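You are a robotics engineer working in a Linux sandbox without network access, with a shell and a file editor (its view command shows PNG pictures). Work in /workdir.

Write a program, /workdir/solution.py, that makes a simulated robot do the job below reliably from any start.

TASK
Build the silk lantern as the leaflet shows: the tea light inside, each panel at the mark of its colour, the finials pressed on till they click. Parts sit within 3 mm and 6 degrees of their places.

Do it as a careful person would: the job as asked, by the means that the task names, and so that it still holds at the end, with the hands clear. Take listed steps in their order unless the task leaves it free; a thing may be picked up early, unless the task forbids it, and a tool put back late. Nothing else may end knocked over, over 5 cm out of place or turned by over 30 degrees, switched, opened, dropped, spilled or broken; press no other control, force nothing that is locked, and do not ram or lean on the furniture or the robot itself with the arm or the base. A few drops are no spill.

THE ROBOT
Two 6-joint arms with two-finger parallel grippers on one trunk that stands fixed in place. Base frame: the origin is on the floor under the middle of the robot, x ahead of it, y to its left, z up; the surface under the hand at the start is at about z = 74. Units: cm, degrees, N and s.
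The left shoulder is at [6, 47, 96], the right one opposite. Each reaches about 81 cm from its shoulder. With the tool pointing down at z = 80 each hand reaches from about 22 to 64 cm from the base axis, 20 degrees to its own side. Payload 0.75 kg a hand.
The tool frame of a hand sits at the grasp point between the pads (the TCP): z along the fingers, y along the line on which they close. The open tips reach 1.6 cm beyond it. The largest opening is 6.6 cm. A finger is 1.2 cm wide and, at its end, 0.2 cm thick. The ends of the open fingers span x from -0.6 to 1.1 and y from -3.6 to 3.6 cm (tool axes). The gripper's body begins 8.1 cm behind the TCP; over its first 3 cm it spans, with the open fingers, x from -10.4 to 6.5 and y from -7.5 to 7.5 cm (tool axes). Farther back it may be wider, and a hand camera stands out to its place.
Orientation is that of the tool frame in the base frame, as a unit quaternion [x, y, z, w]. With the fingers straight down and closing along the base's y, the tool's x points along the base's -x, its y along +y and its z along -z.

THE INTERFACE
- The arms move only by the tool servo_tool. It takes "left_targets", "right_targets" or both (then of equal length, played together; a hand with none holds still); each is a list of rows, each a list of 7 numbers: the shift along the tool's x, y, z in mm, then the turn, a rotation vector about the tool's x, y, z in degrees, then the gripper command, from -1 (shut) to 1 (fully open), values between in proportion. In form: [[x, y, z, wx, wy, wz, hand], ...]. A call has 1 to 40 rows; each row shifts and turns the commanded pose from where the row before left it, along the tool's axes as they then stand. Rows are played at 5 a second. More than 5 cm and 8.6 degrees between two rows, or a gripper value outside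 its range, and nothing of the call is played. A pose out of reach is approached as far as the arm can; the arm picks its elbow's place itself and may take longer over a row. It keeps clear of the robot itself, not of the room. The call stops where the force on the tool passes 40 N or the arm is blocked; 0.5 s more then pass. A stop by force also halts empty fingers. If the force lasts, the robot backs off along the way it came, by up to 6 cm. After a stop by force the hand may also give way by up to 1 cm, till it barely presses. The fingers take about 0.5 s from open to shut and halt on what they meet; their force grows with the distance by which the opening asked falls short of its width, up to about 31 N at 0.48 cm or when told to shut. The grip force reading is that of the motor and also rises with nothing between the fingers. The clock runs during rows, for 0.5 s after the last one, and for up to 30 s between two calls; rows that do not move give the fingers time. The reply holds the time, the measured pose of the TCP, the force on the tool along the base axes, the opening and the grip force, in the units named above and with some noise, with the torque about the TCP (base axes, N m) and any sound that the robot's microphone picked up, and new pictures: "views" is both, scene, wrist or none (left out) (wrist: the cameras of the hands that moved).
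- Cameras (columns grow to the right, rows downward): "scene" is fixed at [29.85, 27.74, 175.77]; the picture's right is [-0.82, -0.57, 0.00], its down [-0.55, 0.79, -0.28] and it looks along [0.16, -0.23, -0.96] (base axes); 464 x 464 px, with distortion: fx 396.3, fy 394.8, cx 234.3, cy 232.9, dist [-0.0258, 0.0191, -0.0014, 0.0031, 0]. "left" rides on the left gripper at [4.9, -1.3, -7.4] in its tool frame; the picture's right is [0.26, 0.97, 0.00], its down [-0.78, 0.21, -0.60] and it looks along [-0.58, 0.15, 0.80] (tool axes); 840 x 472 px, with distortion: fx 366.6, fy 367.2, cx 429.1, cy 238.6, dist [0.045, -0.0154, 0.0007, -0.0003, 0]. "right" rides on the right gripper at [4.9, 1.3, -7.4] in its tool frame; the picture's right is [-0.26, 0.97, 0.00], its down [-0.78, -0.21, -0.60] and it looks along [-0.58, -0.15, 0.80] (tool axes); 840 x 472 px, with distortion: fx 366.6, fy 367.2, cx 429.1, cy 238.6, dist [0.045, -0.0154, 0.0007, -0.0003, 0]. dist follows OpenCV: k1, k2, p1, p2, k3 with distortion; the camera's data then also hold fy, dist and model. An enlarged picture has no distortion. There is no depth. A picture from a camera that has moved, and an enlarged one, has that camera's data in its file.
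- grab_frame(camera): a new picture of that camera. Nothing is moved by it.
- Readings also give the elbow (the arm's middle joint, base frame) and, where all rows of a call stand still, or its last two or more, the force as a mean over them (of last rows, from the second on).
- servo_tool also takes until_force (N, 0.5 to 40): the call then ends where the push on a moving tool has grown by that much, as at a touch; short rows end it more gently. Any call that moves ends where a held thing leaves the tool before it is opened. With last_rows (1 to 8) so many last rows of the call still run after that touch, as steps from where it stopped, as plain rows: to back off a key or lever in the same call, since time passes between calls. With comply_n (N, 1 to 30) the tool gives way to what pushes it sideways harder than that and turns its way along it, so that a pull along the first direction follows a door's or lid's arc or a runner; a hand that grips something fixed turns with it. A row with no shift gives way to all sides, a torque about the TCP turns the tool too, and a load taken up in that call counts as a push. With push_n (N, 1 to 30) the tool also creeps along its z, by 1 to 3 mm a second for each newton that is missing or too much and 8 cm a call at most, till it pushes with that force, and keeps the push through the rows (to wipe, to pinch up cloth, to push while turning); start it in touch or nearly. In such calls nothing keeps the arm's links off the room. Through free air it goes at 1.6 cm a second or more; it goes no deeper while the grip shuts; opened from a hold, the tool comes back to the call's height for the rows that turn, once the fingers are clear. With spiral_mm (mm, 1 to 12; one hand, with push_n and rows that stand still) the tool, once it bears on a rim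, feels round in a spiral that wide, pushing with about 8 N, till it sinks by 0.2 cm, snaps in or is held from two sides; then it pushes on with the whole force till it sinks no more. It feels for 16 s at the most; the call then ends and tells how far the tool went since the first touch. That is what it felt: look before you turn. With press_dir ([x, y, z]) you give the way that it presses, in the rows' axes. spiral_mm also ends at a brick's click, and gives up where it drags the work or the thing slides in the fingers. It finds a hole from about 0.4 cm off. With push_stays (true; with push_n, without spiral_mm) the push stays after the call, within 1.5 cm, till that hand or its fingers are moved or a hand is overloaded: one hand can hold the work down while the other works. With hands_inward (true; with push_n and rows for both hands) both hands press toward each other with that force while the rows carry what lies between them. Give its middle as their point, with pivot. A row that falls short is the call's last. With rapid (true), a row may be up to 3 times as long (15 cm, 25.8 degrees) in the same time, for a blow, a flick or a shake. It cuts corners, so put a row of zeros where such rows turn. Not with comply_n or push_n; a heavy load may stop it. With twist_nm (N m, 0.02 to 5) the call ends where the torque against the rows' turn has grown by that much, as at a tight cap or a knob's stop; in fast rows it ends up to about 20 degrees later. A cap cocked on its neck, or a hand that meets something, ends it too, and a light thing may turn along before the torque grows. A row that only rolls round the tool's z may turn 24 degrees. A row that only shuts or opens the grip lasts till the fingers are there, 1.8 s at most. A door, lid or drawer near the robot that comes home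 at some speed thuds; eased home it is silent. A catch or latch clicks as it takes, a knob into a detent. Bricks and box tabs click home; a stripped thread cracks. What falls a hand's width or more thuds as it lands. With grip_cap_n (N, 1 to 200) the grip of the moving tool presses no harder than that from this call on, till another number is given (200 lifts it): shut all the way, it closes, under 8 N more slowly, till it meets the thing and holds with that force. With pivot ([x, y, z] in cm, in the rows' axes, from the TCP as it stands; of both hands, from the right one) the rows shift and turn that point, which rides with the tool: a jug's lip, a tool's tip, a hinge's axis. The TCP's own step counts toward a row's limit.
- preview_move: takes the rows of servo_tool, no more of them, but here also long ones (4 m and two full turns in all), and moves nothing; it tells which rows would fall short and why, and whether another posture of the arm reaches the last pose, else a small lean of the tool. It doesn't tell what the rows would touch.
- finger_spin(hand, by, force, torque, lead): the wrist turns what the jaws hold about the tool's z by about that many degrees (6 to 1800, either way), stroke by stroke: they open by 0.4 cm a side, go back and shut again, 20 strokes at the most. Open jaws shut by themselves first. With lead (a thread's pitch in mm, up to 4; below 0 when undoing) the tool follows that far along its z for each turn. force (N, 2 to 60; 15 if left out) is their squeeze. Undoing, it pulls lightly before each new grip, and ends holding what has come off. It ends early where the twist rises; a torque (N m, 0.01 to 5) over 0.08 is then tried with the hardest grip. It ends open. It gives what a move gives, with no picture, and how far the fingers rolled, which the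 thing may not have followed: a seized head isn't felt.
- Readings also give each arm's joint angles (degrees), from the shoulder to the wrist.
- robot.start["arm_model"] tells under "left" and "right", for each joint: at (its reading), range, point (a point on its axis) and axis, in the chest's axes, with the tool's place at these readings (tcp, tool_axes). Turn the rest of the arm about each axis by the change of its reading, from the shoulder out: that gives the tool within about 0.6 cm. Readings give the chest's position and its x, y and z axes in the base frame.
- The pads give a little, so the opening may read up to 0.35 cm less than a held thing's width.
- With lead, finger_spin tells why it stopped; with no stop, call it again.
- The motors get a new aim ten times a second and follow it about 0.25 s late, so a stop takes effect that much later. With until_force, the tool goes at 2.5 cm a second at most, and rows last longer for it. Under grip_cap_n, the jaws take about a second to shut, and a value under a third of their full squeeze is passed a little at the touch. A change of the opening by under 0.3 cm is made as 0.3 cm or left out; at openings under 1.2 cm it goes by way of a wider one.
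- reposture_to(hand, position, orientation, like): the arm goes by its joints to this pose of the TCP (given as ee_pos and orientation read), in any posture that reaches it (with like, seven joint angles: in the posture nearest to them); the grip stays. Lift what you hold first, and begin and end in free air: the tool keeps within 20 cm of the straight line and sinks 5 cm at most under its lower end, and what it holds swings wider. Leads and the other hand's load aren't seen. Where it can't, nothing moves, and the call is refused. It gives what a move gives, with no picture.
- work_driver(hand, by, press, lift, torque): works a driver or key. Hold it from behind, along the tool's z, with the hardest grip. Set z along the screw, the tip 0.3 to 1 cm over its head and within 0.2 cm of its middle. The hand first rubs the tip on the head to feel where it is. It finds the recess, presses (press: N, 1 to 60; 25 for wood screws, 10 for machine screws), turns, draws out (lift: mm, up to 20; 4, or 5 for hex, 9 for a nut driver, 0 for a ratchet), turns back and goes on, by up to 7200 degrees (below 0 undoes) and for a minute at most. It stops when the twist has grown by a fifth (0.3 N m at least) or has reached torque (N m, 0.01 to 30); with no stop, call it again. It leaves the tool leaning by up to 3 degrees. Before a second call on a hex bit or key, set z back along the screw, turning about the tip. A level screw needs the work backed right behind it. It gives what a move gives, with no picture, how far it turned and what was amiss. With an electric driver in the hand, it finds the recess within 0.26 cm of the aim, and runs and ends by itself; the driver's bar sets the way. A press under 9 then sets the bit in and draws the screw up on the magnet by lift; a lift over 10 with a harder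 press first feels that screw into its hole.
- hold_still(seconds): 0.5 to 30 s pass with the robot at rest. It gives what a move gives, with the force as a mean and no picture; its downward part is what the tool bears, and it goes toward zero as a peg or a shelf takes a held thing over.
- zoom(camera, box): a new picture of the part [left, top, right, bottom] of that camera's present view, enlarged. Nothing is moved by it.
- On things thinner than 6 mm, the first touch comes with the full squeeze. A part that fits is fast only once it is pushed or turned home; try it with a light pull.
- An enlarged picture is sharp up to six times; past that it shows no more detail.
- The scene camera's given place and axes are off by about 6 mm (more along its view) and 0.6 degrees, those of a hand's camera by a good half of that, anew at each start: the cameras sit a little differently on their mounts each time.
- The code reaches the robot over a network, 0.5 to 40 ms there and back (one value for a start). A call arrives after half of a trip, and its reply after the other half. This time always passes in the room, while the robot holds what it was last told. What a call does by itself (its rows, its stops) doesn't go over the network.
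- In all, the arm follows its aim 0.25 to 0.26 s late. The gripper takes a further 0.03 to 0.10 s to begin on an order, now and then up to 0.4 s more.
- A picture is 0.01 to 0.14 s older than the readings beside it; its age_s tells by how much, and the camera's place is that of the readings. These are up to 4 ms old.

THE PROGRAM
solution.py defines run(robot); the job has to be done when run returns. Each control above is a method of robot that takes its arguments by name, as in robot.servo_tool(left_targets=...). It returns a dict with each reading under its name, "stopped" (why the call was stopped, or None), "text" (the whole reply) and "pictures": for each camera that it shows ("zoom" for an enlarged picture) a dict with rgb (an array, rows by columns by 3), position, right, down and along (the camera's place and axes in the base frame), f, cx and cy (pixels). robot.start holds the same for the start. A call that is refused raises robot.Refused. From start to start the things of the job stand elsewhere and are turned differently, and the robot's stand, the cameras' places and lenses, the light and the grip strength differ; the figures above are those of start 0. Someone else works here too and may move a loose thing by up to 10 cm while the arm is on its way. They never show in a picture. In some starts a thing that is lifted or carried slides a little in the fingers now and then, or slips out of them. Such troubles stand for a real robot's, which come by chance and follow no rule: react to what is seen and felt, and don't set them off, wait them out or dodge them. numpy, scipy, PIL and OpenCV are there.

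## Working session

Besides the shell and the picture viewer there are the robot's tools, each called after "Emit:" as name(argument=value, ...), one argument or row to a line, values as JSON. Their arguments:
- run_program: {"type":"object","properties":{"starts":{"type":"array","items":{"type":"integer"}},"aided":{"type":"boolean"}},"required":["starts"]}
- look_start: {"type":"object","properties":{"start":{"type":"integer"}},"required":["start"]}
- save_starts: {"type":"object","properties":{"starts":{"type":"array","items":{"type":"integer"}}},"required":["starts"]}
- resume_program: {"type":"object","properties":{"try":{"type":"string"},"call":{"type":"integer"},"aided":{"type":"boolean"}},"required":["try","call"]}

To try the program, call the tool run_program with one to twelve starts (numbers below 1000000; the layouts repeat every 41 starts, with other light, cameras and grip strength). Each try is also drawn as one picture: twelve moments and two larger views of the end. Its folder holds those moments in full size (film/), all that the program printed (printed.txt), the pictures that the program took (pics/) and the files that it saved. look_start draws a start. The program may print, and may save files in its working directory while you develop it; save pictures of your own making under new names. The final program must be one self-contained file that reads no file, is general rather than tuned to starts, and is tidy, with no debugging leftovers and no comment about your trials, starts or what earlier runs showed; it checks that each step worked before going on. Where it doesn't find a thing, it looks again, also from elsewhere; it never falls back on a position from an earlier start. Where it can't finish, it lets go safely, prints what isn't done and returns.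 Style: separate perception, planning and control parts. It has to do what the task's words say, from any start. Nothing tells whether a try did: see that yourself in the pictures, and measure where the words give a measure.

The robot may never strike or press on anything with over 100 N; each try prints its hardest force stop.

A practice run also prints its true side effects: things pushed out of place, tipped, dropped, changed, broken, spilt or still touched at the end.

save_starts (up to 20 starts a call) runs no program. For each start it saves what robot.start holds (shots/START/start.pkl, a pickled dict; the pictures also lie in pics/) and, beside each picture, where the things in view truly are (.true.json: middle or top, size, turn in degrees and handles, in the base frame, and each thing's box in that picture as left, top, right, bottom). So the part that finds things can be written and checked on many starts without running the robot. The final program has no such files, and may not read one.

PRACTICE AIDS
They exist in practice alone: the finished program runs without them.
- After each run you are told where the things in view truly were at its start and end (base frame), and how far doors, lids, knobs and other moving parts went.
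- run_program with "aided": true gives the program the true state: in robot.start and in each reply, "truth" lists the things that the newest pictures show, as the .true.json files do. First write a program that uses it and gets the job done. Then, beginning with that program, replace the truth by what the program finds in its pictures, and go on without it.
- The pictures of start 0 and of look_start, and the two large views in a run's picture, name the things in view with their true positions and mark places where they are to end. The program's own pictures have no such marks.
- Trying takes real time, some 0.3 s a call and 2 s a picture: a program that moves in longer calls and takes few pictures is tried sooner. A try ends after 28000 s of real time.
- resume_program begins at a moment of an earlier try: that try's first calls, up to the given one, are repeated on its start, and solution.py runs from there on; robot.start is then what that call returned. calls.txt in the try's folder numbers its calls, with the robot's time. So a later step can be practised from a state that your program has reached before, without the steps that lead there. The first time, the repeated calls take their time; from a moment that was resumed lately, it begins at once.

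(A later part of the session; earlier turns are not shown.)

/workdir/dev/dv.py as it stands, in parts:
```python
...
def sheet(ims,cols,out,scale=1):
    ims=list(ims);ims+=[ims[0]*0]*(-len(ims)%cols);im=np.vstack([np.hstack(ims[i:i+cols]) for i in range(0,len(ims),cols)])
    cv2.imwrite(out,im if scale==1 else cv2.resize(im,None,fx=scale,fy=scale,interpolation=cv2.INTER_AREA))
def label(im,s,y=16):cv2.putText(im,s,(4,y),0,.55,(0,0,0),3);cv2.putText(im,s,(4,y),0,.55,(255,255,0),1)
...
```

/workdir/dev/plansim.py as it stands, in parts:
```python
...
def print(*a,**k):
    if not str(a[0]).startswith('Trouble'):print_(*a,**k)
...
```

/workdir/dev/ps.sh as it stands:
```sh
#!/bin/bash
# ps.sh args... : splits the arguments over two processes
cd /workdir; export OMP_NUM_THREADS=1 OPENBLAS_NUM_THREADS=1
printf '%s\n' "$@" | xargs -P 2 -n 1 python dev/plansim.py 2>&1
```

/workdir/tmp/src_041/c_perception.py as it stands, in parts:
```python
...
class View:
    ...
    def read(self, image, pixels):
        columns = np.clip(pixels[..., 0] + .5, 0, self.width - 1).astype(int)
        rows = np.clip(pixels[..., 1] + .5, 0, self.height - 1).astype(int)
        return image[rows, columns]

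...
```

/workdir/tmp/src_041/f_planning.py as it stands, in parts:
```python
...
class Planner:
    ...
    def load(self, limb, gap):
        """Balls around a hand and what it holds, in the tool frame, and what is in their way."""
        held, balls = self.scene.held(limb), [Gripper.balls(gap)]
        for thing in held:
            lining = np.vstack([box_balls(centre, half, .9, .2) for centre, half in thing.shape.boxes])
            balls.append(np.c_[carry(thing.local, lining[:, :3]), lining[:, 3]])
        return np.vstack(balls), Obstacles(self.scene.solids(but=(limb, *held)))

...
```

```bash
cd /workdir && grep -E "RESULT|TROUBLE|PLAN|slid|STOP|search|DRAW|STUDY" runs/043_start7048/notes.txt | cut -c1-150 | uniq -f2 -c; ls runs/043_start7048 | grep state | tr '\n' ' '; ls runs/*/state_* | cut -d/ -f2 | uniq -c | wc -l
```

```text
      1 27 t51.0 search 0 ['blue panel', 'finial'] [[ 70. -41.  75.] [ 70. -41.  75.]]
      1 39 t105.6 search 1 [] []
      1 39 t105.6 slide left [43.16 -3.82] 7.4 33.93
      1 55 t152.2 slid [ 0.52  1.01 -0.    0.   -0.    0.19]
      1 64 t175.2 STUDY tea light [45.31 23.16 75.73] True [45.39 23.13 75.93] 0.47 [(1.02, 0), (0.99, 1), (0.98, 1), (0.96, 1), (0.34, 85)] [([45.3, 23.3, 76
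     12 64 t175.2 TROUBLE no way to bring a tea light to its place
      1 64 t175.2 slide left [43.66 -2.37] 18.85 270.63
      1 81 t219.5 slid [-0.05 -0.22 -0.    0.   -0.    0.01]
      2 81 t219.5 TROUBLE no way to bring a tea light to its place
      1 81 t219.5 slide right [43.43 -2.34] 19.7 307.22
      1 98 t264.6 slid [ 0.18 -0.15  0.    0.    0.   -0.  ]
      1 98 t264.6 slide right [42.46 -8.62] -0.37 54.16
      1 113 t290.1 slid [ 0.72  0.71  0.    0.    0.   -0.13]
      1 113 t290.1 PLAN tea light [45.38 23.16 75.93] left tilt -0.0 [0.3 0.  2.5] None 9.29
      1 136 t343.9 PLAN tea light [38.52  5.55 74.95] right tilt -10.0 [0.1  0.   2.54] None 5.26
      1 192 t421.5 RESULT False tea light [0.3  0.24 0.2 ] [([43.0, -7.8, 77.1], -101.0, 0)]
      1 192 t421.5 slide right [46.04 -8.62] -0.48 53.11
      1 207 t455.1 slid [-0.42  0.31  0.    0.    0.    0.06]
      1 207 t455.1 slide right [45.78 -8.73] 1.73 52.83
      1 223 t486.6 slid [ 0.02  0.1  -0.    0.    0.   -0.01]
      1 223 t486.6 PLAN post [ 57.33 -27.39  79.42] right tilt 30.0 [0.63 0.   8.7 ] 0 3.19
      1 268 t561.3 RESULT False post [ 0.64 -0.03  0.32] [([50.5, -3.5, 80.1], -179.0, 0)]
      1 268 t561.3 PLAN post [ 57.43 -21.47  79.41] right tilt 8.0 [0.4 0.  8.9] 0 0.57
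      1 311 t633.5 RESULT False post [0.11 0.04 0.34] [([50.7, -13.5, 80.1], -179.0, 0)]
      1 311 t633.5 PLAN post [ 63.78 -27.48  79.57] right tilt -15.0 [0.1 0.  9. ] 0 1.17
      1 357 t701.9 RESULT False post [0.16 0.05 0.35] [([40.4, -3.7, 80.1], 1.0, 0)]
      1 357 t701.9 PLAN post [ 63.96 -21.57  79.39] right tilt 22.0 [0.56 0.   8.78] 0 1.44
      1 405 t768.8 RESULT False post [ 0.25 -0.24  0.43] [([40.7, -13.7, 80.1], 2.0, 0)]
      1 405 t768.8 DRAW yellow panel [-8.93  1.14 -0.  ]
      1 421 t800.2 slide left [50.04 -1.22] -24.32 55.27
      1 437 t836.4 slid [-1.89 -0.79 -0.01  0.    0.   -0.24]
      1 437 t836.4 slide right [51.74 -1.47] -24.22 58.58
      1 453 t869.5 slid [-0.18 -0.79 -0.   -0.    0.    0.11]
      1 453 t869.5 TROUBLE no way to bring a blue panel to its place
      1 453 t869.5 slide left [49.14  0.6 ] -5.49 56.95
      1 470 t908.4 slid [ 0.72 -0.65 -0.01  0.   -0.    0.12]
      1 470 t908.4 slide left [48.19 -0.53] 6.1 67.19
      1 487 t946.9 slid [ 0.31  0.32 -0.    0.   -0.    0.05]
      1 487 t946.9 TROUBLE no way to bring a blue panel to its place
      1 487 t946.9 slide right [44.63  0.81] -3.09 77.35
      1 503 t982.0 slid [ 0.56 -0.75 -0.   -0.   -0.   -0.14]
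      1 503 t982.0 slide left [45.39  0.91] -9.08 66.01
      1 520 t1017.0 slid [ 0.41 -0.34 -0.    0.    0.    0.05]
      1 520 t1017.0 PLAN blue panel [58.41 16.43 79.33] left tilt 40.0 [0.78 0.   8.76] 0 4.68
      1 616 t1136.5 RESULT False blue panel [0.44 1.19 0.75] []
      1 616 t1136.5 PLAN black panel [52.7  17.14 79.26] left tilt 40.0 [0.78 0.   8.76] 0 5.32
      1 631 t1171.0 TROUBLE out of reach
     14 631 t1171.0 TROUBLE no way to bring a black panel to its place
state_136.pkl state_192.pkl state_268.pkl state_311.pkl state_357.pkl state_39.pkl state_405.pkl state_421.pkl state_453.pkl state_487.pkl state_616.pkl state_631.pkl state_64.pkl state_81.pkl 7
```

```bash
cd /workdir && python - <<'E'
exec(open('/workdir/dev/dv.py').read())
ims=[]
for n in ('046_left','050_left','054_left','057_left','069_left','077_left','081_left','084_left','087_left'):
    im=cv2.imread('runs/042_start7043/pics/%s.png'%n);j=json.load(open('runs/042_start7043/pics/%s.json'%n));label(im,n+str(j['position']));ims.append(im)
sheet(ims,3,'tmp/a.png',.62)
E
sed -n 30,75p runs/042_start7043/calls.txt | tr '\n' ';' | sed 's/ s servo_tool//g'; ls runs/042_start7043/film runs/042_start7050/film
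```

```text
30 87.4;31 88.7;32 91.1;33 91.8;34 93.0;35 97.1;36 97.8;37 99.0;38 103.5;39 104.3;40 119.8;41 124.9;42 125.6;43 127.3;44 128.0;45 129.3;46 130.2;47 131.2;48 132.1;49 133.2;50 141.8;51 143.1;52 144.0;53 146.2;54 147.7;55 148.5;56 149.9;57 154.8;58 155.5 s reposture_to;59 156.5;60 164.9;61 165.7;62 166.7;63 174.1;64 174.8;65 177.3;66 182.1;67 182.9;68 184.5;69 185.2;70 186.5;71 187.4;72 188.3;73 189.3;74 191.4;75 192.9;runs/042_start7043/film:
00_0s.png
01_42s.png
02_120s.png
03_211s.png
04_308s.png
05_422s.png
06_587s.png
07_806s.png
08_1046s.png
09_1293s.png
10_1515s.png
11_1763s.png

runs/042_start7050/film:
00_0s.png
01_38s.png
02_129s.png
03_187s.png
04_273s.png
05_379s.png
06_582s.png
07_801s.png
08_993s.png
09_1170s.png
10_1452s.png
11_1653s.png
```

View /workdir/tmp/a.png

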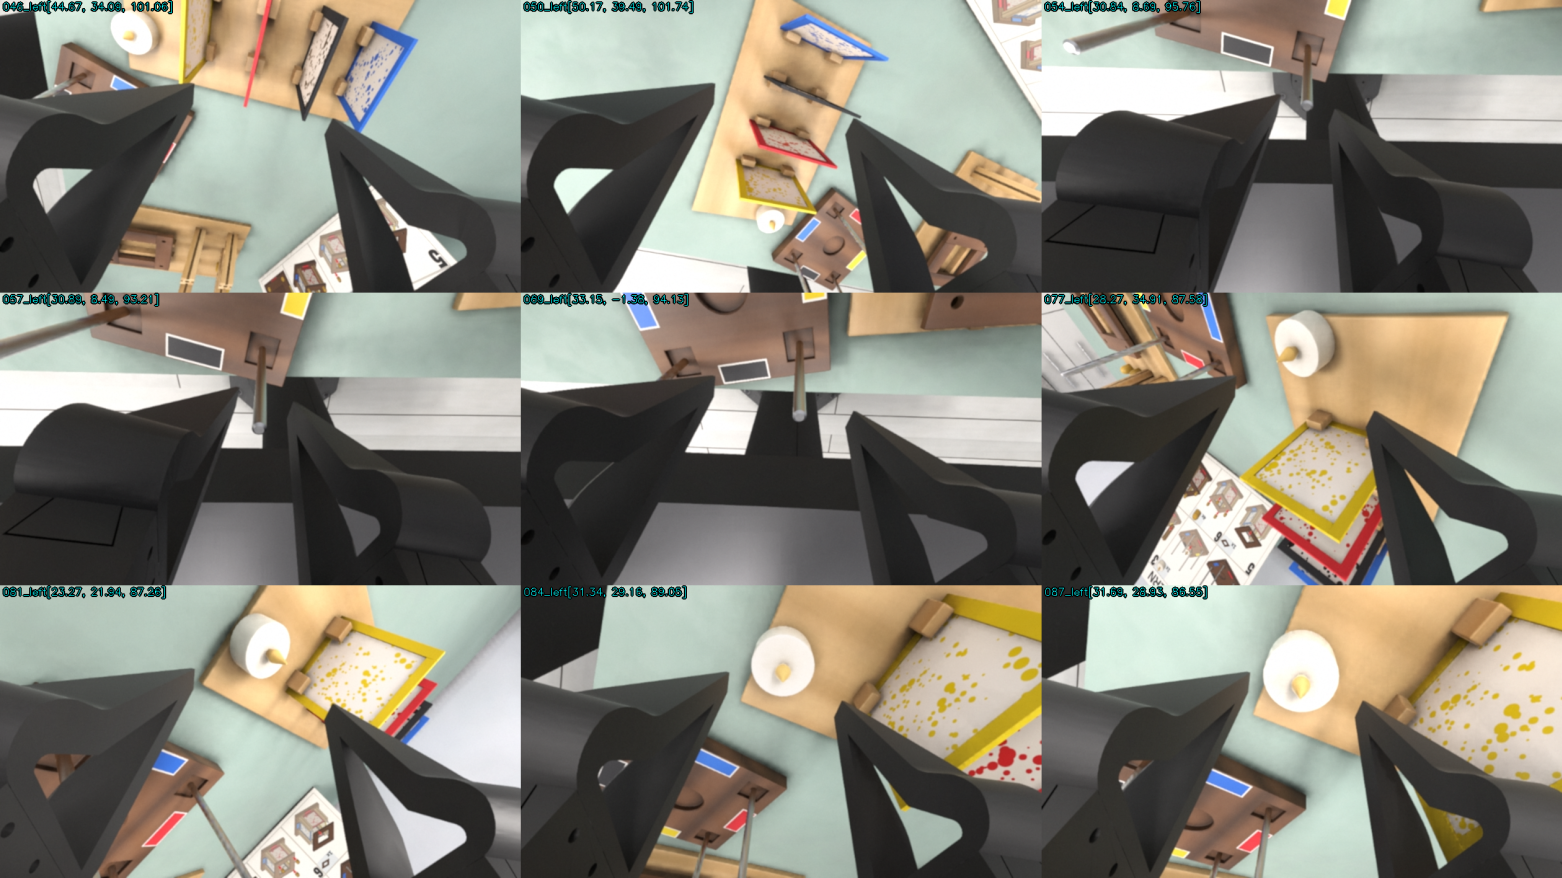

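```bash
cd /workdir && cat > solution.py <<'E'
def run(robot):
    print(robot.start['text'][:1500])
    r=robot.grab_frame(camera='scene')
E
ls runs/*/state_* | cut -d/ -f2 | uniq -c; bash dev/ps.sh 043_start7048:0,1,2 043_start7048:3,4,5 | cut -c1-900
```

```text
      1 014_start0
      1 015_start0
      1 016_start0
      1 035_start6174
     21 043_start7043
     14 043_start7048
     21 043_start7050
OK   043_start7048 37 0 base 57,-4 19s SLIDE(43,-4,7) !!no way to bring a tea light to its place SLIDE(42,-7,-1) SLIDE(43,-8,2) ligL-0:9* ligR-10:5* posR+22:2 posR-8:0 posR-15:1 posR+22:1 DRAW SLIDE(43,0,-17) panL+30:3 panL+40:6 panL-0:1 DRAW panL-10:1 SLIDE(48,-7,12) fraR-0:0 finR-32:2 finR-20:1 unwatched finR-20:2 finR-10:3 unwatched
OK   043_start7048 37 3 base 52,-4 28s SLIDE(44,-5,-20) !!no way to bring a tea light to its place SLIDE(45,-6,-22) !!no way to bring a tea light to its place SLIDE(44,1,-10) !!no way to bring a tea light to its place SLIDE(47,-7,1) SLIDE(43,-2,-2) !!no way to bring a tea light to its place SLIDE(48,-7,4) ligL-0:10* ligR+10:6* ligR-0:1 SLIDE(49,-1,-16) posR+46:8 posR+30:3 posR+22:2 posR-15:1 DRAW SLIDE(46,1,-9) SLIDE(46,-0,-9) !!no way to bring a blue panel to its place SLIDE(47,1,-5) panL+40:5 panL-10:1 panL-10:1 DRAW panL+40:6 SLIDE(50,-7,11) fraR-0:0 finR-32:2 finR-20:1 unwatched finR-20:2 finR-10:3 unwatched
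OK   043_start7048 37 1 base 53,-6 20s SLIDE(42,-4,-0) !!no way to bring a tea light to its place SLIDE(43,-7,10) ligL-0:9* ligR-10:5* SLIDE(43,2,-9) posR-0:6* posL+22:2 posR+30:3 posR+22:2 posR-15:1 DRAW panL+30:3 panL-0:0 panL-0:0 DRAW panL+30:4 fraR-0:1 finR-32:3 finR-20:2 finR-20:2 finR-10:3 !!the finial has not clicked !!the finial has not clicked !!the finial has not clicked
OK   043_start7048 37 4 base 62,-5 18s SLIDE(42,-4,-89) !!no way to bring a tea light to its place SLIDE(44,-7,-84) ligL-0:9* ligR-10:5* posR+30:3 posR+15:1 posR-15:1 posR+22:1 DRAW SLIDE(44,1,-94) panL+30:3 panL-0:0 panL-0:0 DRAW panL+30:3 fraR-0:1 finR-32:3 finR-20:2 finR-20:2 finR-10:3
OK   043_start7048 37 2 base 53,-6 24s SLIDE(43,-2,-5) !!no way to bring a tea light to its place SLIDE(45,-6,-21) SLIDE(45,-6,-21) !!no way to bring a tea light to its place SLIDE(46,-6,-25) SLIDE(47,-6,-27) !!no way to bring a tea light to its place SLIDE(44,-8,-5) ligL-0:9* ligR-10:5* SLIDE(46,-0,-16) SLIDE(43,1,-8) posR-0:6* posL+22:2 posR+30:3 posR+22:2 posR-15:1 DRAW panL+30:4 panL-0:0 panL+30:3 DRAW panL-0:0 SLIDE(52,-7,-23) fraR-0:0 finR-32:3 unwatched finR-20:2 finR-20:2 unwatched finR-10:3 unwatched !!the finial has not clicked
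OK   043_start7048 37 5 base 52,-5 21s SLIDE(43,-3,-8) SLIDE(43,-4,-3) !!no way to bring a tea light to its place SLIDE(43,-3,-14) SLIDE(42,-2,-12) !!no way to bring a tea light to its place SLIDE(46,-4,-21) SLIDE(47,-6,-25) ligL-0:11* ligR-20:7* ligR-0:1 posR+30:3 posR+22:2 posR-15:1 posR+22:1 DRAW SLIDE(44,1,-5) panL+30:4 panL-10:1 panL-10:1 DRAW panL+30:4 SLIDE(49,-7,6) fraR-0:0 finR-32:2 finR-10:1 unwatched finR-20:2 finR-10:3
```

Emit:
resume_program(
  try="042_start7043",
  call=57,
  aided=true,
)

```text
start 7043: the program ran to its end; ended at 155 s after 1 calls; force stops 1, the hardest at 60 N; side effects: none; picture: runs/044_start7043/film.png
truly, at the start (base frame, cm): lantern base middle [37.9, 9.9, 80.3], turned 83.0 degrees; grooved post middle [47.7, -8.5, 79.5], turned -86.0 degrees; grooved post middle [54.2, -8.1, 79.5], turned -86.0 degrees; grooved post middle [48.1, -14.5, 79.5], turned -86.0 degrees; grooved post middle [54.6, -14.1, 79.5], turned -86.0 degrees; battery tea light middle [34.1, 25.2, 76.7], turned 5.0 degrees; red silk panel middle [46.0, 29.6, 79.3], turned -83.0 degrees; blue silk panel middle [57.0, 30.9, 79.3], turned -83.0 degrees; black silk panel middle [51.5, 30.3, 79.3], turned -83.0 degrees; yellow silk panel middle [40.6, 29.0, 79.3], turned -83.0 degrees; lantern top frame middle [37.0, -16.8, 76.4], turned -86.0 degrees; gold finial middle [49.0, -20.2, 75.8], turned 94.0 degrees; gold finial middle [54.8, -19.8, 75.8], turned 94.0 degrees; gold finial middle [49.4, -25.2, 75.8], turned 94.0 degrees; gold finial middle [59.7, -31.7, 75.0], turned 85.0 degrees; panel board middle [46.2, 29.7, 75.3], turned -83.0 degrees
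truly, at the end (base frame, cm): lantern base middle [33.1, 8.1, 80.3], turned 85.0 degrees; grooved post middle [47.7, -8.5, 79.5], turned -86.0 degrees; grooved post middle [54.2, -8.1, 79.5], turned -86.0 degrees; grooved post middle [48.1, -14.5, 79.5], turned -86.0 degrees; grooved post middle [54.6, -14.1, 79.5], turned -86.0 degrees; red silk panel middle [46.0, 29.6, 79.3], turned -83.0 degrees; blue silk panel middle [57.0, 30.9, 79.3], turned -83.0 degrees; black silk panel middle [51.5, 30.3, 79.3], turned -83.0 degrees; yellow silk panel middle [40.6, 29.0, 79.3], turned -83.0 degrees; lantern top frame middle [37.0, -16.8, 76.4], turned -86.0 degrees; gold finial middle [49.0, -20.2, 75.8], turned 94.0 degrees; gold finial middle [54.8, -19.8, 75.8], turned 94.0 degrees; gold finial middle [49.4, -25.2, 75.8], turned 94.0 degrees; gold finial middle [59.7, -31.7, 75.0], turned 85.0 degrees; panel board middle [46.2, 29.7, 75.3], turned -83.0 degrees; post board middle [43.7, -16.4, 75.2], turned -86.0 degrees
t: 154.8
left_ee_pos: [31.97, 20.68, 86.69]
left_orientation: [0.852, -0.415, -0.002, -0.318]
left_wrist_force: [-1.5, 2.1, 0.3]
left_torque: [-0.05, 0.03, -0.06]
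left_finger_gap: 6.57
left_grasp_force: 0.0
left_joint angles: [60.8, 25.8, 0.0, 100.6, -30.2, 78.8, -158.5]
left_elbow: [14.99, 30.9, 120.4]
right_ee_pos: [25.64, -14.41, 94.32]
right_orientation: [0.314, 0.949, 0.0, -0.01]
right_wrist_force: [0.0, 0.4, -0.4]
right_torque: [0.02, 0.01, 0.02]
right_finger_gap: 6.6
right_grasp_force: 0.0
right_joint angles: [58.3, 8.0, 0.0, 102.7, 1.2, 69.6, 94.4]
right_elbow: [11.3, -38.39, 124.89]
left joints allow a turn about the tool's z of: [10.0, -330.0]
chest position: [-0.01, -0.02, 96.01]
chest axes: [[1.0, 0.0, 0.0], [0.0, 1.0, 0.0], [0.0, 0.0, 1.0]]
stops so far: 1, the hardest at 60 N
stopped in row 20 (left hand): the force on the tool passed its limit at 60 N (the readings are from after the stop); the commanded pose is now the measured one
```

Emit:
resume_program(
  try="042_start7050",
  call=418,
  aided=true,
)

```text
start 7050: the program ran to its end; ended at 662 s after 1 calls; force stops 0; side effects: panel yellow is still touched; picture: runs/045_start7050/film.png
truly, at the start (base frame, cm): lantern base middle [57.3, 10.7, 80.3], turned 84.0 degrees; grooved post middle [52.9, -8.5, 79.5], turned -96.0 degrees; grooved post middle [59.3, -9.1, 79.5], turned -96.0 degrees; grooved post middle [52.3, -14.4, 79.5], turned -96.0 degrees; grooved post middle [58.7, -15.1, 79.5], turned -96.0 degrees; battery tea light middle [36.8, 34.2, 76.7], turned 85.0 degrees; red silk panel middle [50.8, 29.8, 79.3], turned -85.0 degrees; blue silk panel middle [61.8, 30.7, 79.3], turned -85.0 degrees; black silk panel middle [56.3, 30.2, 79.3], turned -85.0 degrees; yellow silk panel middle [45.4, 29.3, 79.3], turned -85.0 degrees; lantern top frame middle [40.9, -14.8, 76.4], turned -96.0 degrees; gold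 finial middle [52.2, -20.2, 75.8], turned 84.0 degrees; gold finial middle [59.5, -21.3, 75.8], turned 102.0 degrees; gold finial middle [50.9, -26.9, 75.8], turned 174.0 degrees; gold finial middle [65.3, -26.0, 75.0], turned 30.0 degrees; panel board middle [51.0, 29.8, 75.3], turned -85.0 degrees
truly, at the end (base frame, cm): lantern base middle [40.8, 10.2, 80.3], turned 135.0 degrees; grooved post middle [47.8, 10.1, 80.1], turned -45.0 degrees; grooved post middle [40.8, 3.1, 80.1], turned -45.0 degrees; grooved post middle [40.8, 17.2, 80.1], turned 135.0 degrees; grooved post middle [33.7, 10.3, 80.1], turned -45.0 degrees; battery tea light middle [40.8, 10.1, 77.1], turned 160.0 degrees; red silk panel middle [50.8, 29.8, 79.3], turned -86.0 degrees; blue silk panel middle [61.8, 30.7, 79.3], turned -86.0 degrees; black silk panel middle [56.3, 30.3, 79.3], turned -86.0 degrees; yellow silk panel middle [44.2, 6.7, 92.3], turned -135.0 degrees; lantern top frame middle [40.9, -14.8, 76.4], turned -96.0 degrees; gold finial middle [52.2, -20.2, 75.8], turned 84.0 degrees; gold finial middle [59.5, -21.3, 75.8], turned 102.0 degrees; gold finial middle [50.8, -26.9, 75.8], turned 174.0 degrees; gold finial middle [65.3, -26.0, 75.0], turned 30.0 degrees; post board middle [47.6, -15.5, 75.2], turned -96.0 degrees
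t: 662.2
left_ee_pos: [43.34, 6.15, 96.97]
left_orientation: [-0.389, 0.916, -0.019, -0.093]
left_wrist_force: [-9.9, 9.5, -2.7]
left_torque: [0.03, 0.02, -0.04]
left_finger_gap: 0.19
left_grasp_force: 30.9
left_joint angles: [43.7, 48.7, 0.0, 31.2, 10.9, 102.2, 91.8]
left_elbow: [25.11, 28.71, 111.29]
right_ee_pos: [47.34, -3.24, 87.35]
right_orientation: [0.382, 0.671, 0.426, -0.472]
right_wrist_force: [-2.5, -1.0, 1.1]
right_torque: [0.01, 0.04, 0.12]
right_finger_gap: 6.6
right_grasp_force: 0.0
right_joint angles: [27.9, 57.1, 0.0, 65.4, 85.7, 76.0, 46.5]
right_elbow: [31.11, -33.69, 107.3]
left joints allow a turn about the tool's z of: [260.0, -80.0]
chest position: [0.01, 0.0, 96.0]
chest axes: [[1.0, 0.0, 0.0], [0.0, 1.0, 0.0], [0.0, 0.0, 1.0]]
```

```bash
cd /workdir && cp tmp/final_042.py solution.py && md5sum solution.py && wc -l solution.py src/*.py && ls runs | tail -12
```

```text
f32302197c60e8348d975d9531ae2fd9  solution.py
  2545 solution.py
   157 src/a_geometry.py
   289 src/b_shapes.py
   300 src/c_perception.py
   247 src/d_scene.py
   328 src/e_eyes.py
   507 src/f_planning.py
   223 src/g_control.py
   529 src/h_task.py
  5125 total
042_start7045
042_start7046
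042_start7047
042_start7048
042_start7049
042_start7050
042_start7051
043_start7043
043_start7048
043_start7050
044_start7043
045_start7050
```

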